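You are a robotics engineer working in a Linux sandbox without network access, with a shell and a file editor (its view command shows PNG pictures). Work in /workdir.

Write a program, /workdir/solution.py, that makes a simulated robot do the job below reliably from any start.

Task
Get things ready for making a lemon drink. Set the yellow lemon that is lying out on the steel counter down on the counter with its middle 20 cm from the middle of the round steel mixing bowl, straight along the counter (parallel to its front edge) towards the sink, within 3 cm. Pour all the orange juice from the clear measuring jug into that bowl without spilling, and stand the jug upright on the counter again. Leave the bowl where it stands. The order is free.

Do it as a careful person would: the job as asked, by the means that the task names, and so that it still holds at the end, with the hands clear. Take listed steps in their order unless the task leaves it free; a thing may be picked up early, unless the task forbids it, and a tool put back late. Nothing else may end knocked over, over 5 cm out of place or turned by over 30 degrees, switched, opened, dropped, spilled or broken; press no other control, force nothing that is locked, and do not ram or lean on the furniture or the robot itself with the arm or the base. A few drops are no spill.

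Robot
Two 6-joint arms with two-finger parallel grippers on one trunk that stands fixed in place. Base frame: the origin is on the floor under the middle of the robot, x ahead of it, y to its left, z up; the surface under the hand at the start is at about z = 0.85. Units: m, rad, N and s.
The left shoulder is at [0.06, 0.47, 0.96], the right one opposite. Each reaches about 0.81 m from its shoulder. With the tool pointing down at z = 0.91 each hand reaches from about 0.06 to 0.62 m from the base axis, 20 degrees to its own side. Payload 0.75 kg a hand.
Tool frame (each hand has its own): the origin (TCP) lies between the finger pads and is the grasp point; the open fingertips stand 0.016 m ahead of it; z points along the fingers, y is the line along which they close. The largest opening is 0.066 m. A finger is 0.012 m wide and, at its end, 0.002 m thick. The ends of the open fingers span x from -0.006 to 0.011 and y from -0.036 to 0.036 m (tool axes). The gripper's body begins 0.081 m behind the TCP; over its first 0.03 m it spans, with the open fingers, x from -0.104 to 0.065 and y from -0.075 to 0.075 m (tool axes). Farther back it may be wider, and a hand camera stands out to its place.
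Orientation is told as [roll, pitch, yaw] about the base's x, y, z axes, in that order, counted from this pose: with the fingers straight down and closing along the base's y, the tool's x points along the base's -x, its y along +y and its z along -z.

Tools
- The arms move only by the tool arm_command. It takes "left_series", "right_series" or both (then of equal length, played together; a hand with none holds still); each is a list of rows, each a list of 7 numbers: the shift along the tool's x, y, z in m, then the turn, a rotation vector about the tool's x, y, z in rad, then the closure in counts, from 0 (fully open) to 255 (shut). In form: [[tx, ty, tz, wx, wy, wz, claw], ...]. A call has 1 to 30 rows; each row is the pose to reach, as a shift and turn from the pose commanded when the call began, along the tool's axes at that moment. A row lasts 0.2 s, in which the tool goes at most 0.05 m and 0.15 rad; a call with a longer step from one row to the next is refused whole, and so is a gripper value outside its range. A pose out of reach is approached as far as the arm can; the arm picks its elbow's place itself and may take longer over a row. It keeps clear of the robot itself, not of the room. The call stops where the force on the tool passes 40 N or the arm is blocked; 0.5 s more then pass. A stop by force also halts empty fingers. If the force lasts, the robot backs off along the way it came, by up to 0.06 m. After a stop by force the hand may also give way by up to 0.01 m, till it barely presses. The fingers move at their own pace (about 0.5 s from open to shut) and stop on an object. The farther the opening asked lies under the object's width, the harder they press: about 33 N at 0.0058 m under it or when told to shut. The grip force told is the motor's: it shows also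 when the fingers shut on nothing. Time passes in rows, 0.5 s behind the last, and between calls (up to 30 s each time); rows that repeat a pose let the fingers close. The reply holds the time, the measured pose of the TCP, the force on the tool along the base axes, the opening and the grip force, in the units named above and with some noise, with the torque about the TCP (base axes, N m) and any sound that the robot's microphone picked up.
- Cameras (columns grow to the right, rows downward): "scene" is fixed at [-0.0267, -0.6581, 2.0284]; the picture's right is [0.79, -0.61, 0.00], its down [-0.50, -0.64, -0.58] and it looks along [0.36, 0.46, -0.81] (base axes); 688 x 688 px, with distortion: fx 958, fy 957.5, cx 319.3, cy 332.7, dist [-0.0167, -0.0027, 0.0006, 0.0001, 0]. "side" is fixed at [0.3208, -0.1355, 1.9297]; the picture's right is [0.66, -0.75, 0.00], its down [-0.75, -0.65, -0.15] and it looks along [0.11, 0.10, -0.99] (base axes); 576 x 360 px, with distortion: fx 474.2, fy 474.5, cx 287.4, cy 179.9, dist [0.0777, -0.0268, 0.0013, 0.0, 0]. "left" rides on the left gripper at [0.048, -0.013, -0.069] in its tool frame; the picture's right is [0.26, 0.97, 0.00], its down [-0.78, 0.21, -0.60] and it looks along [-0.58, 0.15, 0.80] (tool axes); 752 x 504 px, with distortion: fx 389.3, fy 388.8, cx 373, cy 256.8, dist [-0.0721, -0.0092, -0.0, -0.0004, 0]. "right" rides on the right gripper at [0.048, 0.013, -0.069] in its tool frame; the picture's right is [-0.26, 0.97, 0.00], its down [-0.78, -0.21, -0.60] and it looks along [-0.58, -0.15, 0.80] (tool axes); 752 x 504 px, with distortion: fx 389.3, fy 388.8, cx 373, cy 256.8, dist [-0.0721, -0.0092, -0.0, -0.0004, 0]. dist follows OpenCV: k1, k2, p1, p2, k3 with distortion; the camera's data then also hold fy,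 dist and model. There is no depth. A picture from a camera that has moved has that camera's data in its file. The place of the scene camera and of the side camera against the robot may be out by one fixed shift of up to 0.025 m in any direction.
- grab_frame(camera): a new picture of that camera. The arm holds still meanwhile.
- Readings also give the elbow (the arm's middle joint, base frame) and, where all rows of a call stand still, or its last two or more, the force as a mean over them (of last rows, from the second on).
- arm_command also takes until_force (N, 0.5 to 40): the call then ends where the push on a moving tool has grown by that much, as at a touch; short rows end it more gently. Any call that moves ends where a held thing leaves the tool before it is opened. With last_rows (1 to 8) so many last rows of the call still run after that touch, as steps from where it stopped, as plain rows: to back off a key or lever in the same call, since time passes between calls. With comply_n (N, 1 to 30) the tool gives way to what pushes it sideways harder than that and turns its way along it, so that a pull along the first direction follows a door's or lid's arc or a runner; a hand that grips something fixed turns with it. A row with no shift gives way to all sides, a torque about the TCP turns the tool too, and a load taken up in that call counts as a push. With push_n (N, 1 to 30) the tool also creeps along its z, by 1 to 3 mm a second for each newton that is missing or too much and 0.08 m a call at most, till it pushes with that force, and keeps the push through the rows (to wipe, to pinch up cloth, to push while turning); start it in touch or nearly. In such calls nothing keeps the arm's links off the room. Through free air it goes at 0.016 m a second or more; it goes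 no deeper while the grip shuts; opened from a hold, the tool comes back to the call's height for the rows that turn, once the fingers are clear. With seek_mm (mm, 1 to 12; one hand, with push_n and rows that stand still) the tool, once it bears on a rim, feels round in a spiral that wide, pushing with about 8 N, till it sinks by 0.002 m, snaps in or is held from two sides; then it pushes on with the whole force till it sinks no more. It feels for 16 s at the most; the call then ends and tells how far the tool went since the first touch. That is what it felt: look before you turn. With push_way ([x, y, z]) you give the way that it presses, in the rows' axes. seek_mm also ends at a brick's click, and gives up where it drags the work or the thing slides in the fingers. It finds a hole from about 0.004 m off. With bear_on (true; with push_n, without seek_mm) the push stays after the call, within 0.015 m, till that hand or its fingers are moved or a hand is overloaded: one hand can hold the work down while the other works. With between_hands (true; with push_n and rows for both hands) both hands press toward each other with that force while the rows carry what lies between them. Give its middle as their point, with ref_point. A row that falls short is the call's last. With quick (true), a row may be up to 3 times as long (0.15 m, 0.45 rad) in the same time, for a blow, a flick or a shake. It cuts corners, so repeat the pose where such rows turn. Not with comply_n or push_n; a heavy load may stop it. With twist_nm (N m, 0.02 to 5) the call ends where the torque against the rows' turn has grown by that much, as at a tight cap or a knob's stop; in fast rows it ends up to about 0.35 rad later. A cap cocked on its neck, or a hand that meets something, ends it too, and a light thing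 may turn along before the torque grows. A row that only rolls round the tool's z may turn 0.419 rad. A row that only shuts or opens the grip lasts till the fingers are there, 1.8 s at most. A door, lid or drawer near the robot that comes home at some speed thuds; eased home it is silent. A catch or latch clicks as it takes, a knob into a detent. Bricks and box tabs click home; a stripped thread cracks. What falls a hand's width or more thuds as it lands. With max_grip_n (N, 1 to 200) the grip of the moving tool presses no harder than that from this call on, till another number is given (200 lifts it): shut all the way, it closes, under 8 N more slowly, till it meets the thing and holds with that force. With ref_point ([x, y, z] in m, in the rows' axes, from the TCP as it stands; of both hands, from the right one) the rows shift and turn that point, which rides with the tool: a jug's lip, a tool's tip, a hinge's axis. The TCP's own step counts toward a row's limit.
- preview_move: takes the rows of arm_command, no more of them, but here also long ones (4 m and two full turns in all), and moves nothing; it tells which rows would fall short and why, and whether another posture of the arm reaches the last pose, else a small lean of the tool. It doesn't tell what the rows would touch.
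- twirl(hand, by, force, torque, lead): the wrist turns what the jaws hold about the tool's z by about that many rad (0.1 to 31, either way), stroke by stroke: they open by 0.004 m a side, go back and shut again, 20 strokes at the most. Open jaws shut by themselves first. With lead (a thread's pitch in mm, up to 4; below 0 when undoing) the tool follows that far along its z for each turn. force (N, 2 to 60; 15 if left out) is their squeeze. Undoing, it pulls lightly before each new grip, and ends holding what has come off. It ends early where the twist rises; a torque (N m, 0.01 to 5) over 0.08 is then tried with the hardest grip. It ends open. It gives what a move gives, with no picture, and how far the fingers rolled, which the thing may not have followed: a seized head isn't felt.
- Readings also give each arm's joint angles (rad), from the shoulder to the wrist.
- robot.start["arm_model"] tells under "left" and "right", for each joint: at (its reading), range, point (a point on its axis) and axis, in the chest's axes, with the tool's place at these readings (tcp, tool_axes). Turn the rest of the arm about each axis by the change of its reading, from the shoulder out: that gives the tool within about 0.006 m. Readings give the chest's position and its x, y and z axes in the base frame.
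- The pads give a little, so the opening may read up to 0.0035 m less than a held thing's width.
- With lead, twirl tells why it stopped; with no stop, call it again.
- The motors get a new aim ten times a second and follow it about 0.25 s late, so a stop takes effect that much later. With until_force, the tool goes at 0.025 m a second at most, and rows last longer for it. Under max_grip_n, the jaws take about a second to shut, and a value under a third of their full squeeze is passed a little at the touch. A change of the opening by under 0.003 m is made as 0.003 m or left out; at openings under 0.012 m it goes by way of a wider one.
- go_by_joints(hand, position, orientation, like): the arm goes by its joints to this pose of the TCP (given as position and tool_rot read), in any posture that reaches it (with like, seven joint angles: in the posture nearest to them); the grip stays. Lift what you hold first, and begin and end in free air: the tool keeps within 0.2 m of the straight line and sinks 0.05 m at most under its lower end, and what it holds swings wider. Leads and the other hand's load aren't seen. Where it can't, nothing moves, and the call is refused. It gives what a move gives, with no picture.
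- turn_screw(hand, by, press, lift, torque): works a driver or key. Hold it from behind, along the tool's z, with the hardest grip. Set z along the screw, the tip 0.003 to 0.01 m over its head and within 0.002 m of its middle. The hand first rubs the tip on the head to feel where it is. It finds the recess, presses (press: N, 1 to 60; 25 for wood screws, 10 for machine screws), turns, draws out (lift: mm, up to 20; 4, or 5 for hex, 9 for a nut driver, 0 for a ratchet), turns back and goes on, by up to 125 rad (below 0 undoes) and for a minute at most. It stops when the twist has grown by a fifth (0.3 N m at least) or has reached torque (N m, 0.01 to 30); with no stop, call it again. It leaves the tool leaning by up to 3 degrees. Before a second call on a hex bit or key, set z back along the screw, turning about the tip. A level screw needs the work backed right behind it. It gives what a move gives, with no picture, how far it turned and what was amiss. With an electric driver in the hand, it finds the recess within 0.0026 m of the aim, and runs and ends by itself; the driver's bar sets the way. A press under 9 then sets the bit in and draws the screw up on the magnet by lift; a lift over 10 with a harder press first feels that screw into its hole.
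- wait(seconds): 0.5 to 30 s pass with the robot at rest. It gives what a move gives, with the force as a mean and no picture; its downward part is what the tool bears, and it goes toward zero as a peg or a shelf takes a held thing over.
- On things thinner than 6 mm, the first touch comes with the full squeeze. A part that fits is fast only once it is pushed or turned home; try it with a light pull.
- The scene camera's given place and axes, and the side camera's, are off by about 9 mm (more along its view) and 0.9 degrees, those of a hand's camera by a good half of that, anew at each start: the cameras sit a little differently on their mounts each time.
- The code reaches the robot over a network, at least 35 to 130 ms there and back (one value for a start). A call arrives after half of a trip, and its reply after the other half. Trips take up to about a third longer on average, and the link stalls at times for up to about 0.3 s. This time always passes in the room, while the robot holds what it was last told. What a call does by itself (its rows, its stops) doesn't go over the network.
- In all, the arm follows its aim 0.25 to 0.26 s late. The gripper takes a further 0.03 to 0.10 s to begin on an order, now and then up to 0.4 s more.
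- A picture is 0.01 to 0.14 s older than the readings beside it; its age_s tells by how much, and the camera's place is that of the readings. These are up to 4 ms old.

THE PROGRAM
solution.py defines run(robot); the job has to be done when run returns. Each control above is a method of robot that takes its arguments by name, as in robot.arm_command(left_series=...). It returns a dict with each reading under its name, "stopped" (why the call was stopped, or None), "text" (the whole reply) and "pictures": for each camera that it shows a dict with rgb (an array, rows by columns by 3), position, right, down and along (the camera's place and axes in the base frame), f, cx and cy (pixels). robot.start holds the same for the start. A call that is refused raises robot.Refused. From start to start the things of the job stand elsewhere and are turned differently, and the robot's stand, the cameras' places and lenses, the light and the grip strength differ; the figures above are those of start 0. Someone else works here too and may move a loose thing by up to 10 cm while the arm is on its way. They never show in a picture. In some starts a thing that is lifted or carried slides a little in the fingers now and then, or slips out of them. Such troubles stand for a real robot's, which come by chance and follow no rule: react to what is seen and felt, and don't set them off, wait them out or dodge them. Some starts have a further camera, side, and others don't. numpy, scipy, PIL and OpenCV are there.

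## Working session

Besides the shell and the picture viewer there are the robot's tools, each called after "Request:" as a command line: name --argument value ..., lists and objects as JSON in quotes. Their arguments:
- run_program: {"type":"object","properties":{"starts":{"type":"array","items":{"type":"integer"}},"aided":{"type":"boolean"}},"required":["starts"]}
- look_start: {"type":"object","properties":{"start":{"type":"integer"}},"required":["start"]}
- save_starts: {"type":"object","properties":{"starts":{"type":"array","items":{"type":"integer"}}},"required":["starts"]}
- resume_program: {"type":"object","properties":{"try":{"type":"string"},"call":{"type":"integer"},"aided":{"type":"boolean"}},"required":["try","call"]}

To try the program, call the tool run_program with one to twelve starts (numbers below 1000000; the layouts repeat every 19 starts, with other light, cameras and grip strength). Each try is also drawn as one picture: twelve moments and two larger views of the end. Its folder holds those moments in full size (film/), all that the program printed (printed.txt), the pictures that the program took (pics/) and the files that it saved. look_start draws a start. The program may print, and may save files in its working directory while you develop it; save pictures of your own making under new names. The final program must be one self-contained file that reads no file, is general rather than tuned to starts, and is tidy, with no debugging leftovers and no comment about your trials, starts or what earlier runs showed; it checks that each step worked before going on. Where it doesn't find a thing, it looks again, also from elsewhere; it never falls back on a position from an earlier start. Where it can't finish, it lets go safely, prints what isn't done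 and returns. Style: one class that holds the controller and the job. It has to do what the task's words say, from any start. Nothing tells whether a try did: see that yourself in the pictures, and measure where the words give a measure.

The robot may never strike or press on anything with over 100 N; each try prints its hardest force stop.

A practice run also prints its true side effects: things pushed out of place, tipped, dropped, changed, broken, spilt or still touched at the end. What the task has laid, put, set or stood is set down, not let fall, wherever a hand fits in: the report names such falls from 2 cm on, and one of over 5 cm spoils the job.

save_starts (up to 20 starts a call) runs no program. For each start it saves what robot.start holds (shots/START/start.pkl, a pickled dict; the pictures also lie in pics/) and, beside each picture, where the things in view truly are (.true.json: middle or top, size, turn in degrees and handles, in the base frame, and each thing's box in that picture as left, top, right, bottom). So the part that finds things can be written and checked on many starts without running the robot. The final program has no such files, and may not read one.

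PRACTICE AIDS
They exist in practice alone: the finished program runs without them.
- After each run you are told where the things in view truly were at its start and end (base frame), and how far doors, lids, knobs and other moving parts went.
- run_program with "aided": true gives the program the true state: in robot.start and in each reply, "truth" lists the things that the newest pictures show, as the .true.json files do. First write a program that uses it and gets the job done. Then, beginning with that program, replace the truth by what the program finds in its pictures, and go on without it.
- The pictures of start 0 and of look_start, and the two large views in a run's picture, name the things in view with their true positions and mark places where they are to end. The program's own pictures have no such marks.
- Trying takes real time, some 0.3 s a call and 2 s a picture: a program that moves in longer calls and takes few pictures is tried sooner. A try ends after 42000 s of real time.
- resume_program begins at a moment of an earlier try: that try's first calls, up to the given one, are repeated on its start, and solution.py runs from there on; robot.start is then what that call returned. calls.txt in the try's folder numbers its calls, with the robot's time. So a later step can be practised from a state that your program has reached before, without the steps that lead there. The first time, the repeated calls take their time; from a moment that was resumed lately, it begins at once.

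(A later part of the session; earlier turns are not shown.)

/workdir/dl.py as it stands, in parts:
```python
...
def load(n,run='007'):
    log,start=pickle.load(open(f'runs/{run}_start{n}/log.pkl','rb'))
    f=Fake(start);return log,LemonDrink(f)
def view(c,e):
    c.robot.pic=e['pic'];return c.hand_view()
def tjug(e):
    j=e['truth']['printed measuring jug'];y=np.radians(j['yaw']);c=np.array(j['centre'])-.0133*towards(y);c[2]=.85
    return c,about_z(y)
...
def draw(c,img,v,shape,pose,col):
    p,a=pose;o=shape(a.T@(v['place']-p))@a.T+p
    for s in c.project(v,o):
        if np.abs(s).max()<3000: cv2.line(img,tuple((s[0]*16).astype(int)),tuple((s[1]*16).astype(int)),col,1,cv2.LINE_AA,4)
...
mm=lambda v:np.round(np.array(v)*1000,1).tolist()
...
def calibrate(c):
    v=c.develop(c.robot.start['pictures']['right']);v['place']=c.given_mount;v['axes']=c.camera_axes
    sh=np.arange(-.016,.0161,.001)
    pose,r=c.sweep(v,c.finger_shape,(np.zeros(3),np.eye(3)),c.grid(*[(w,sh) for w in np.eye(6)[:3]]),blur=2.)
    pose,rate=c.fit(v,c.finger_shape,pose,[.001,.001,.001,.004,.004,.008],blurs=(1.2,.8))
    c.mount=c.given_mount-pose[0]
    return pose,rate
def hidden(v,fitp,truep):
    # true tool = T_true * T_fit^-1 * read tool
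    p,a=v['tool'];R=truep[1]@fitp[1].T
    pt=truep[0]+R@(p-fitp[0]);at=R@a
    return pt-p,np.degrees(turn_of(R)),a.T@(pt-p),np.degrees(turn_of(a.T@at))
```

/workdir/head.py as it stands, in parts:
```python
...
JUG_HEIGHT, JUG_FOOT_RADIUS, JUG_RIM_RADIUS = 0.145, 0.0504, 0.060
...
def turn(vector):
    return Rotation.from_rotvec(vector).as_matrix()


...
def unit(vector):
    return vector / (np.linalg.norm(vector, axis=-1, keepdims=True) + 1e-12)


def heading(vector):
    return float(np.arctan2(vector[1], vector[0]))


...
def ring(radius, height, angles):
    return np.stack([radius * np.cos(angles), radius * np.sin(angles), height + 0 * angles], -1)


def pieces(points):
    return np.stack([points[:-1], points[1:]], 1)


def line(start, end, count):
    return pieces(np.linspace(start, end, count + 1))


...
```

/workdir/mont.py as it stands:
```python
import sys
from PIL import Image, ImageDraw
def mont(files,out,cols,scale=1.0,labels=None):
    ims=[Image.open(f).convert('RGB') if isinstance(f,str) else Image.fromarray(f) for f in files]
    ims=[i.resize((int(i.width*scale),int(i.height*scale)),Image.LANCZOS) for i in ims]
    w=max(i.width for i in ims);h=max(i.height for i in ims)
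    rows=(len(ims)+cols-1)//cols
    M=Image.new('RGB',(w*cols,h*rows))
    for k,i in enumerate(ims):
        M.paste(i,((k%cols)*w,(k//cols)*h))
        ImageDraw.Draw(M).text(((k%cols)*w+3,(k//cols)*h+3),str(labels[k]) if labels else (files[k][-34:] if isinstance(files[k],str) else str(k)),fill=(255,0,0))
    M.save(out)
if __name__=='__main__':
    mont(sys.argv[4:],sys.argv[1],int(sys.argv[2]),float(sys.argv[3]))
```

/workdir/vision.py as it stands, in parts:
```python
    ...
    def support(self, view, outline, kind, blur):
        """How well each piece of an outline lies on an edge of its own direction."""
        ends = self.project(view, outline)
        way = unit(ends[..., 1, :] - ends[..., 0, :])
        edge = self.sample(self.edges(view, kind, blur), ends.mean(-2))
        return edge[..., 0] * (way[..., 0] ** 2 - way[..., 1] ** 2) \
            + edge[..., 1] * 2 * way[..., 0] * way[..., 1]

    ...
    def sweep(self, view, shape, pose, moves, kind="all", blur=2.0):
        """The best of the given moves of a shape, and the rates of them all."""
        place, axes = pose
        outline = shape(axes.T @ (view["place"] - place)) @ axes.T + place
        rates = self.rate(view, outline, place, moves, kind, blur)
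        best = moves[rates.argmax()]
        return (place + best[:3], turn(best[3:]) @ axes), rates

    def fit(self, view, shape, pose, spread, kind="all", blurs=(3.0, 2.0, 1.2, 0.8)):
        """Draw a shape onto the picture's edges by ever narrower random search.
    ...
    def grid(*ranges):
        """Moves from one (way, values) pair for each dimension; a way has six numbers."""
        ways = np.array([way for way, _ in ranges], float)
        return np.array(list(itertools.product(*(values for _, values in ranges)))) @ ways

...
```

View /workdir/v/a.png

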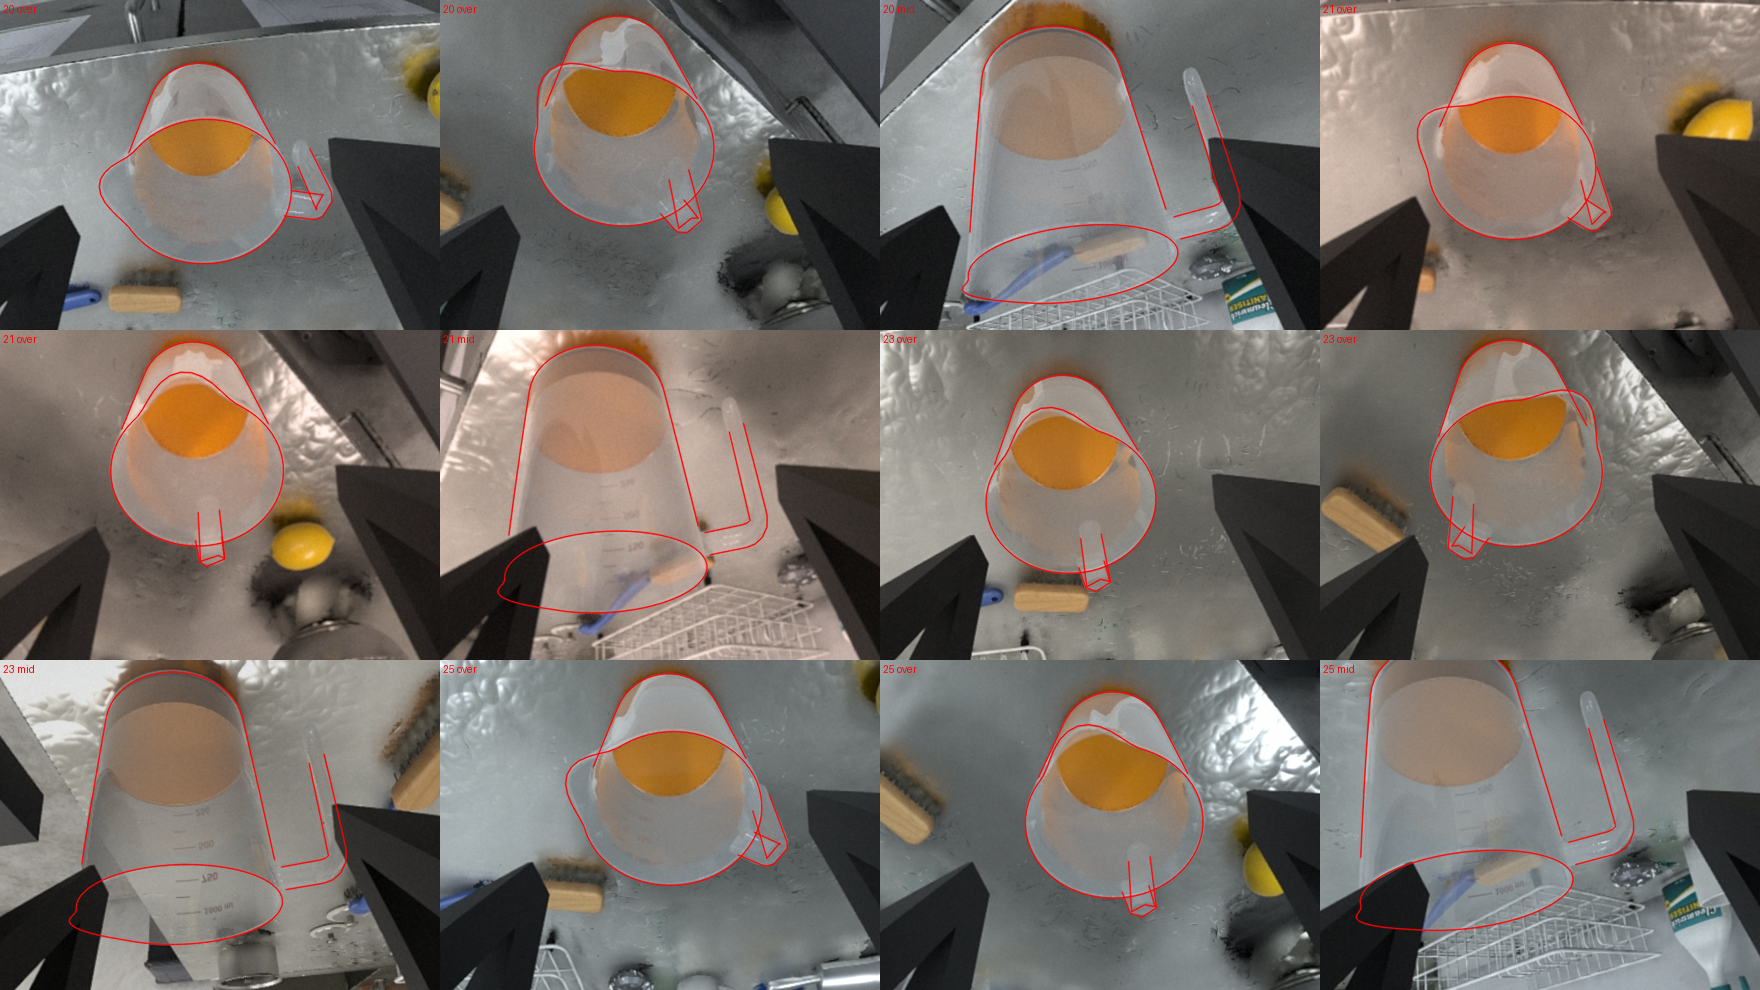

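View /workdir/v/b.png

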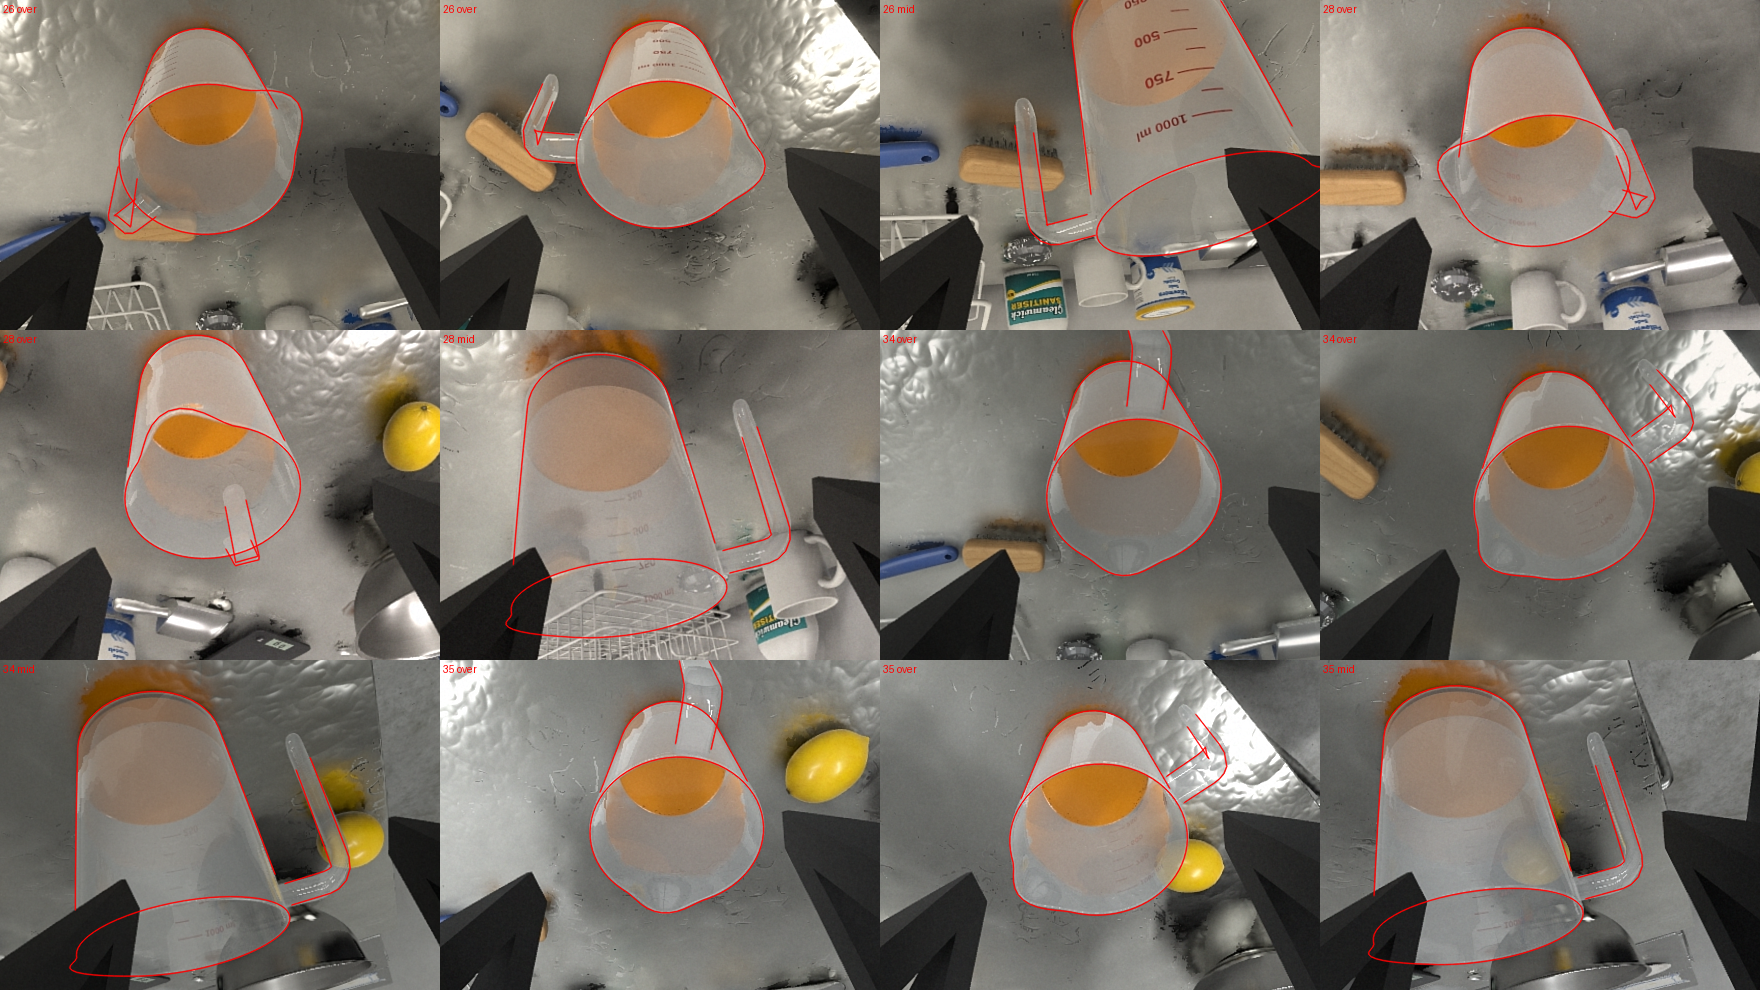

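```bash
cd /workdir
python3 - <<'EOF'
exec(open('/workdir/dl.py').read())
ims=[];lab=[]
for n in (26,34,35):
    log,c=load(n)
    for e in log:
        if e['tag'] in('mid','p12','p7','p4'):
            img=e['pic']['rgb'].astype(float);img=np.clip((img-60)*1.8,0,255).astype(np.uint8)
            ims.append(img[0:380,150:600]);lab.append(f"{n} {e['tag']}")
mont(ims,'v/a.png',4,1.05,lab)
EOF
```

```text
(no output)
```

View /workdir/v/a.png

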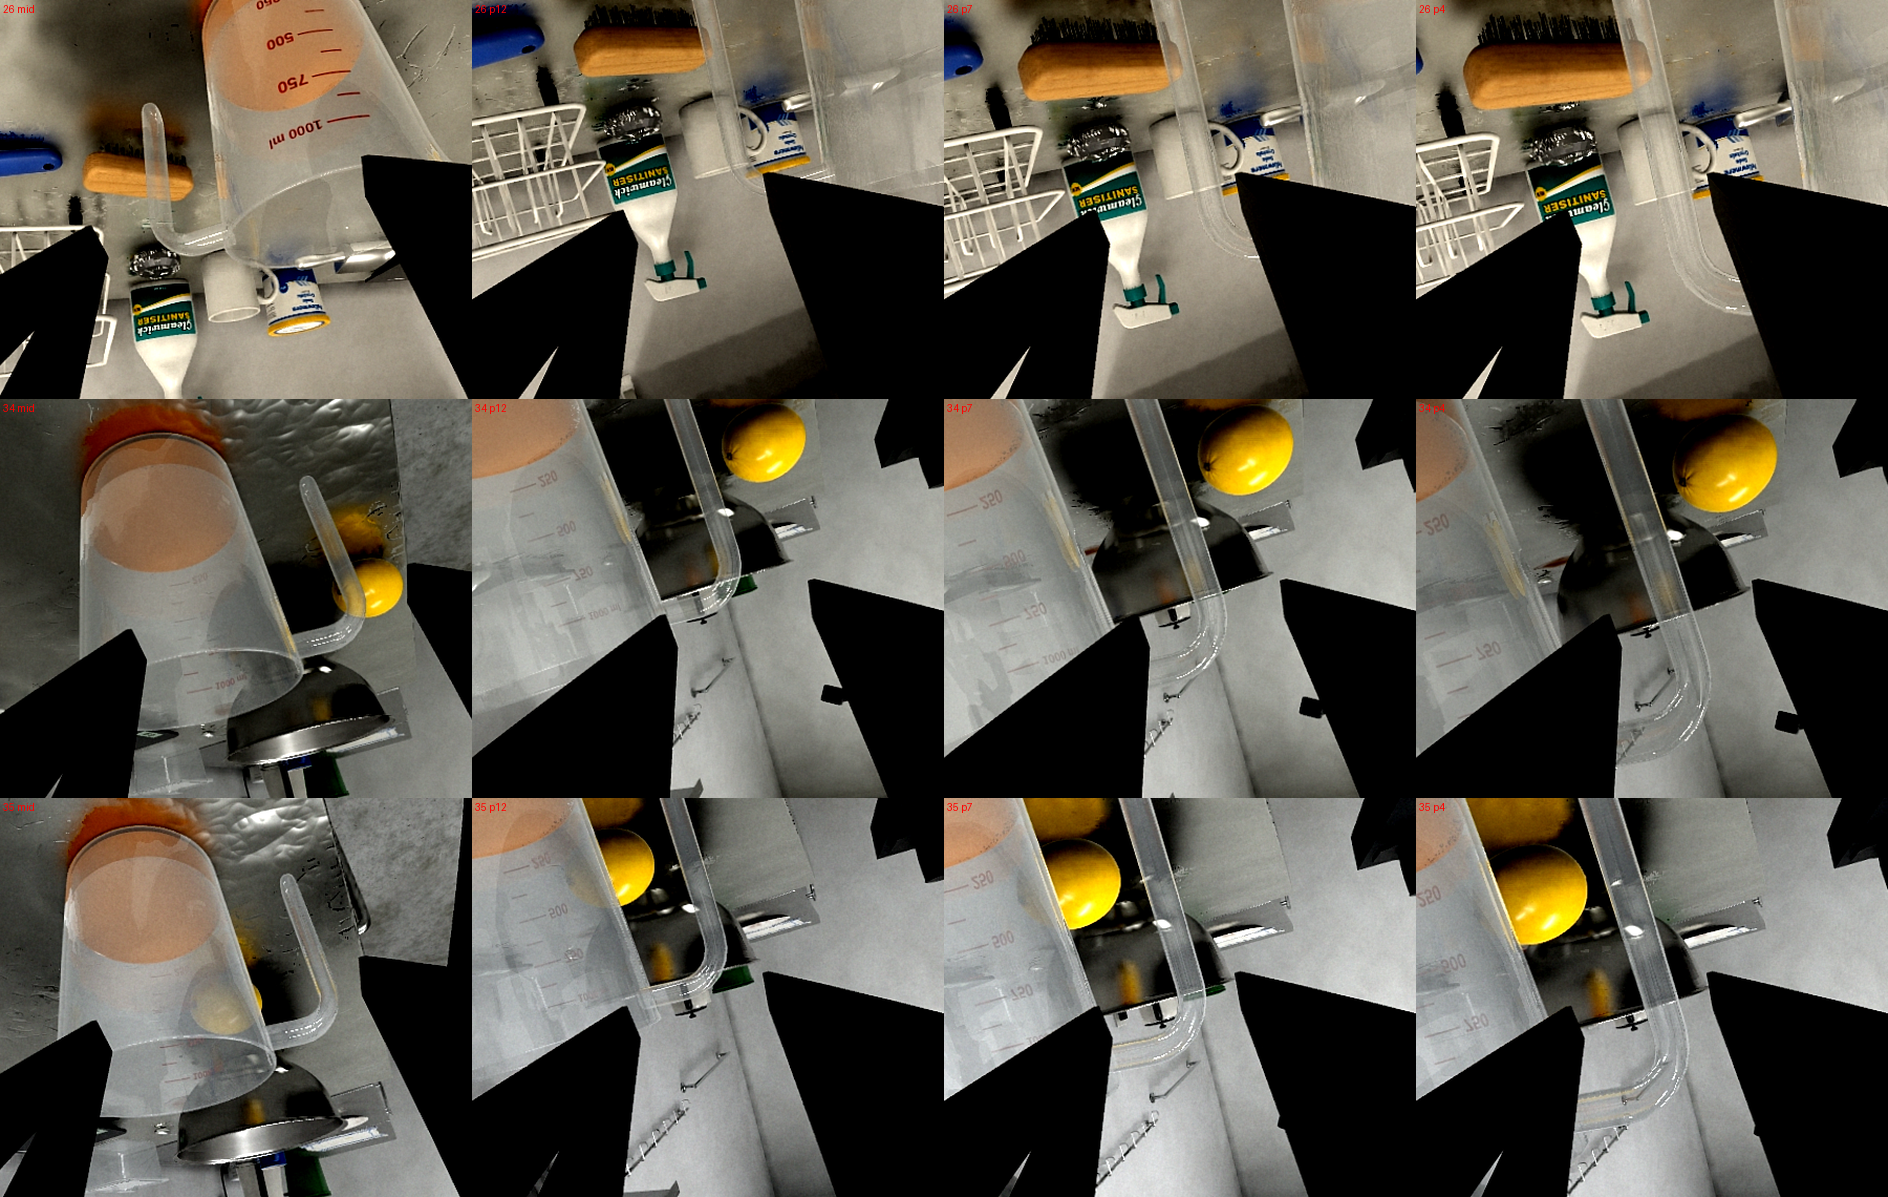

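```bash
cd /workdir && cat > fh.py <<'EOF'
exec(open('/workdir/dl.py').read())
import time
P=dict(hx=.094,slant=0.,top=.134,bend=.016,end=.032,hw=.011,ht=.005,foot=.0504,wtop=.060,rim=.0595,lipx=-.0732,lipz=.142,fz=.001,ang=.57)
def shape_of(P):
    def shape(eye):
        angles=np.linspace(-np.pi,np.pi,73)
        bulge=np.sin(np.clip(1-(np.pi-np.abs(angles))/P['ang'],0,1)*np.pi/2)**2
        rim=pieces(ring(P['rim']-bulge*(P['lipx']+P['rim']),JUG_HEIGHT+bulge*(P['lipz']-JUG_HEIGHT),angles))
        wr=lambda h:P['foot']+(P['wtop']-P['foot'])*h/JUG_HEIGHT
        half=np.arccos(min(wr(eye[2])/np.hypot(eye[0],eye[1]),.999));an=heading(eye)+np.linspace(-half,half,21)
        foot=ring(P['foot'],P['fz'],an);top=ring(wr(.12),.12,an)
        wall=np.vstack([pieces(foot),line(foot[0],top[0],16),line(foot[-1],top[-1],16)])
        b=np.linspace(0,np.pi/2,7)[1:-1];r=P['bend']
        spine=np.vstack([np.linspace([.062,0,P['top']],[P['hx']-r,0,P['top']],5),np.stack([P['hx']-r+r*np.sin(b),0*b,P['top']-r+r*np.cos(b)],1),np.linspace([P['hx'],0,P['top']-r],[P['hx']+P['slant'],0,P['end']],20)])
        way=unit(np.gradient(spine,axis=0));out=unit(np.cross(way,eye-spine))
        wide=np.array([0,P['hw'],0]);thick=np.cross(way,[0,P['ht'],0])
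        a,b=(out@wide)[:,None],(out*thick).sum(1,keepdims=True);flank=(a*wide+b*thick)/np.hypot(a,b)
        t=np.linspace(0,np.pi,6)[:,None];cap=spine[-1]+np.cos(t)*flank[-1]+np.sin(t)*way[-1]*.006
        return np.vstack([rim,wall,pieces(spine+flank),pieces(spine-flank),pieces(cap)])
    return shape
V=[]
for n in S:
    log,c=load(n);calibrate(c);prev=None
    for k,e in enumerate(log):
        if e['tag'] not in('over','mid','p12'):continue
        v=view(c,e);T=tjug(e)
        s1=np.arange(-.04,.0401,.004);s2=np.arange(-.024,.0241,.004)
        if e['tag']=='p12':
            R=turn(np.radians(-prev[1]));tcp=v['tool'][0];T0=(tcp+R@(T[0]-tcp),R@T[1]);s1=s2=np.arange(-.012,.0121,.002)
        else: T0=T
        pose,r=c.sweep(v,shape_of(P),T0,c.grid((np.eye(6)[0],s1),(np.eye(6)[1],s1),(np.eye(6)[2],s2)),blur=3.)
        pose,rate=c.fit(v,shape_of(P),pose,[.005,.005,.005,.05,.05,.06]);prev=hidden(v,pose,T)
        V.append([c,v,pose,rate,n,e])
def score(P,blur):
    sh=shape_of(P);t=0
    for c,v,(p,a),*_ in V: t+=c.support(v,sh(a.T@(v['place']-p))@a.T+p,'all',blur).mean()
    return t/len(V)
for it in range(5):
    blur=[2.,1.2,1.2,.8,.8][it]
    for k in P:
        st={'bend':.002,'end':.002,'ang':.03}.get(k,.0004)
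        vals=P[k]+st*np.arange(-5,6);sc=[score({**P,k:x},blur) for x in vals];P[k]=float(vals[np.argmax(sc)])
    for w in V: w[2],w[3]=w[0].fit(w[1],shape_of(P),w[2],[.002,.002,.002,.02,.02,.03],blurs=(2.,1.2,.8))
    print({k:round(x,4) for k,x in P.items()},score(P,.8),flush=True)
ims=[];lab=[]
for c,v,pose,rate,n,e in V:
    h=hidden(v,pose,tjug(e));print(n,e['tag'],round(rate,2),'tcp err',mm(h[0]),'rot base',h[1].round(1))
    if e['tag']!='over':
        img=e['pic']['rgb'].copy();draw(c,img,v,shape_of(P),pose,(255,0,0));ims.append(img[0:330,150:590]);lab.append(f"{n} {e['tag']}")
mont(ims,'v/a.png',4,1.,lab)
EOF
python3 fh.py
```

```text
{'hx': 0.0944, 'slant': -0.0004, 'top': 0.134, 'bend': 0.016, 'end': 0.034, 'hw': 0.0114, 'ht': 0.005, 'foot': 0.05, 'wtop': 0.0596, 'rim': 0.0595, 'lipx': -0.0712, 'lipz': 0.144, 'fz': -0.0002, 'ang': 0.51} 0.35879039739804
{'hx': 0.0944, 'slant': -0.0008, 'top': 0.134, 'bend': 0.016, 'end': 0.034, 'hw': 0.0114, 'ht': 0.005, 'foot': 0.05, 'wtop': 0.06, 'rim': 0.0595, 'lipx': -0.0708, 'lipz': 0.1448, 'fz': 0.0002, 'ang': 0.51} 0.3642347718067119
{'hx': 0.0948, 'slant': -0.0016, 'top': 0.134, 'bend': 0.016, 'end': 0.034, 'hw': 0.0114, 'ht': 0.005, 'foot': 0.05, 'wtop': 0.06, 'rim': 0.0595, 'lipx': -0.0708, 'lipz': 0.1448, 'fz': 0.0006, 'ang': 0.51} 0.36792798450086345
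{'hx': 0.0948, 'slant': -0.0016, 'top': 0.134, 'bend': 0.016, 'end': 0.034, 'hw': 0.0114, 'ht': 0.0054, 'foot': 0.05, 'wtop': 0.06, 'rim': 0.0595, 'lipx': -0.0708, 'lipz': 0.1448, 'fz': 0.0006, 'ang': 0.51} 0.37066299115266643
{'hx': 0.0948, 'slant': -0.0016, 'top': 0.134, 'bend': 0.016, 'end': 0.034, 'hw': 0.0114, 'ht': 0.0054, 'foot': 0.05, 'wtop': 0.06, 'rim': 0.0595, 'lipx': -0.0708, 'lipz': 0.1448, 'fz': 0.0006, 'ang': 0.51} 0.3709196689767294
20 over 0.48 tcp err [-11.1, 2.3, -2.2] rot base [ 3.1  2.5 -3.1]
20 over 0.4 tcp err [-8.1, 5.5, 0.6] rot base [ 4.1  1.3 -3. ]
20 mid 0.41 tcp err [-4.9, -3.6, -10.0] rot base [ 1.7  3.  -6.4]
20 p12 0.17 tcp err [-14.9, -0.7, 7.1] rot base [ 1.8  1.9 -4.9]
21 over 0.51 tcp err [-7.0, 5.1, -0.8] rot base [1.5 0.3 1.8]
21 over 0.51 tcp err [-3.7, 1.8, 0.5] rot base [ 2.4 -0.7  2.3]
21 mid 0.3 tcp err [2.8, 2.1, -4.5] rot base [ 0.2  3.2 -1.1]
21 p12 0.18 tcp err [-1.1, -4.1, 1.3] rot base [ 4.   3.3 -2.7]
23 over 0.49 tcp err [-2.6, 2.3, 0.9] rot base [3.8 0.6 1.6]
23 over 0.46 tcp err [2.3, 0.9, 1.3] rot base [ 4.3 -0.2  1.8]
23 mid 0.29 tcp err [-1.0, -4.8, -2.0] rot base [ 2.4  3.9 -1.8]
23 p12 0.23 tcp err [-14.0, -8.0, -1.3] rot base [6.7 3.5 2.1]
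25 over 0.49 tcp err [-0.6, 1.4, -0.8] rot base [-1.6 -2.1 -2. ]
25 over 0.49 tcp err [-0.4, -1.5, -1.9] rot base [-1.9 -1.4 -1.7]
25 mid 0.33 tcp err [5.4, 7.6, 1.9] rot base [-0.3 -2.7 -1.7]
25 p12 0.16 tcp err [-0.0, 7.2, 6.9] rot base [ 1.3 -2.7  1.7]
26 over 0.42 tcp err [-4.6, 0.6, 1.4] rot base [ 1.8 -1.6 -1.5]
26 over 0.51 tcp err [-1.8, -3.6, 0.4] rot base [ 0.6 -2.1 -1.5]
26 mid 0.34 tcp err [3.4, -6.1, 4.1] rot base [ 0.2  0.2 -2.3]
26 p12 0.15 tcp err [4.4, -9.2, -0.1] rot base [-0.4  1.7 -0.2]
28 over 0.46 tcp err [-3.7, 3.5, -2.3] rot base [ 2.7  0.8 -2.4]
28 over 0.48 tcp err [-2.6, -0.0, 0.2] rot base [ 3.2  0.7 -1.9]
28 mid 0.32 tcp err [4.4, 3.4, -2.3] rot base [ 2.8  1.9 -4.3]
28 p12 0.2 tcp err [8.0, -7.9, 2.4] rot base [ 7.7  3.7 -3.1]
34 over 0.42 tcp err [-1.8, -3.0, -2.8] rot base [-1.4 -0.9 -3.5]
34 over 0.4 tcp err [-3.9, -2.8, -3.3] rot base [-0.7 -0.1 -4.5]
34 mid 0.46 tcp err [-2.9, 2.3, -3.2] rot base [-0.1  3.2 -3.1]
34 p12 0.27 tcp err [-1.0, 4.0, -1.2] rot base [1.4 4.  0.1]
35 over 0.48 tcp err [-1.9, -4.5, -2.8] rot base [-1.1  0.7 -0.4]
35 over 0.4 tcp err [-6.0, -2.1, -2.1] rot base [-0.3  0.9 -3.8]
35 mid 0.46 tcp err [0.1, 1.3, -1.0] rot base [-0.2  2.1 -0.4]
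35 p12 0.2 tcp err [5.0, 4.8, 6.9] rot base [-0.7  3.6  0.4]
```

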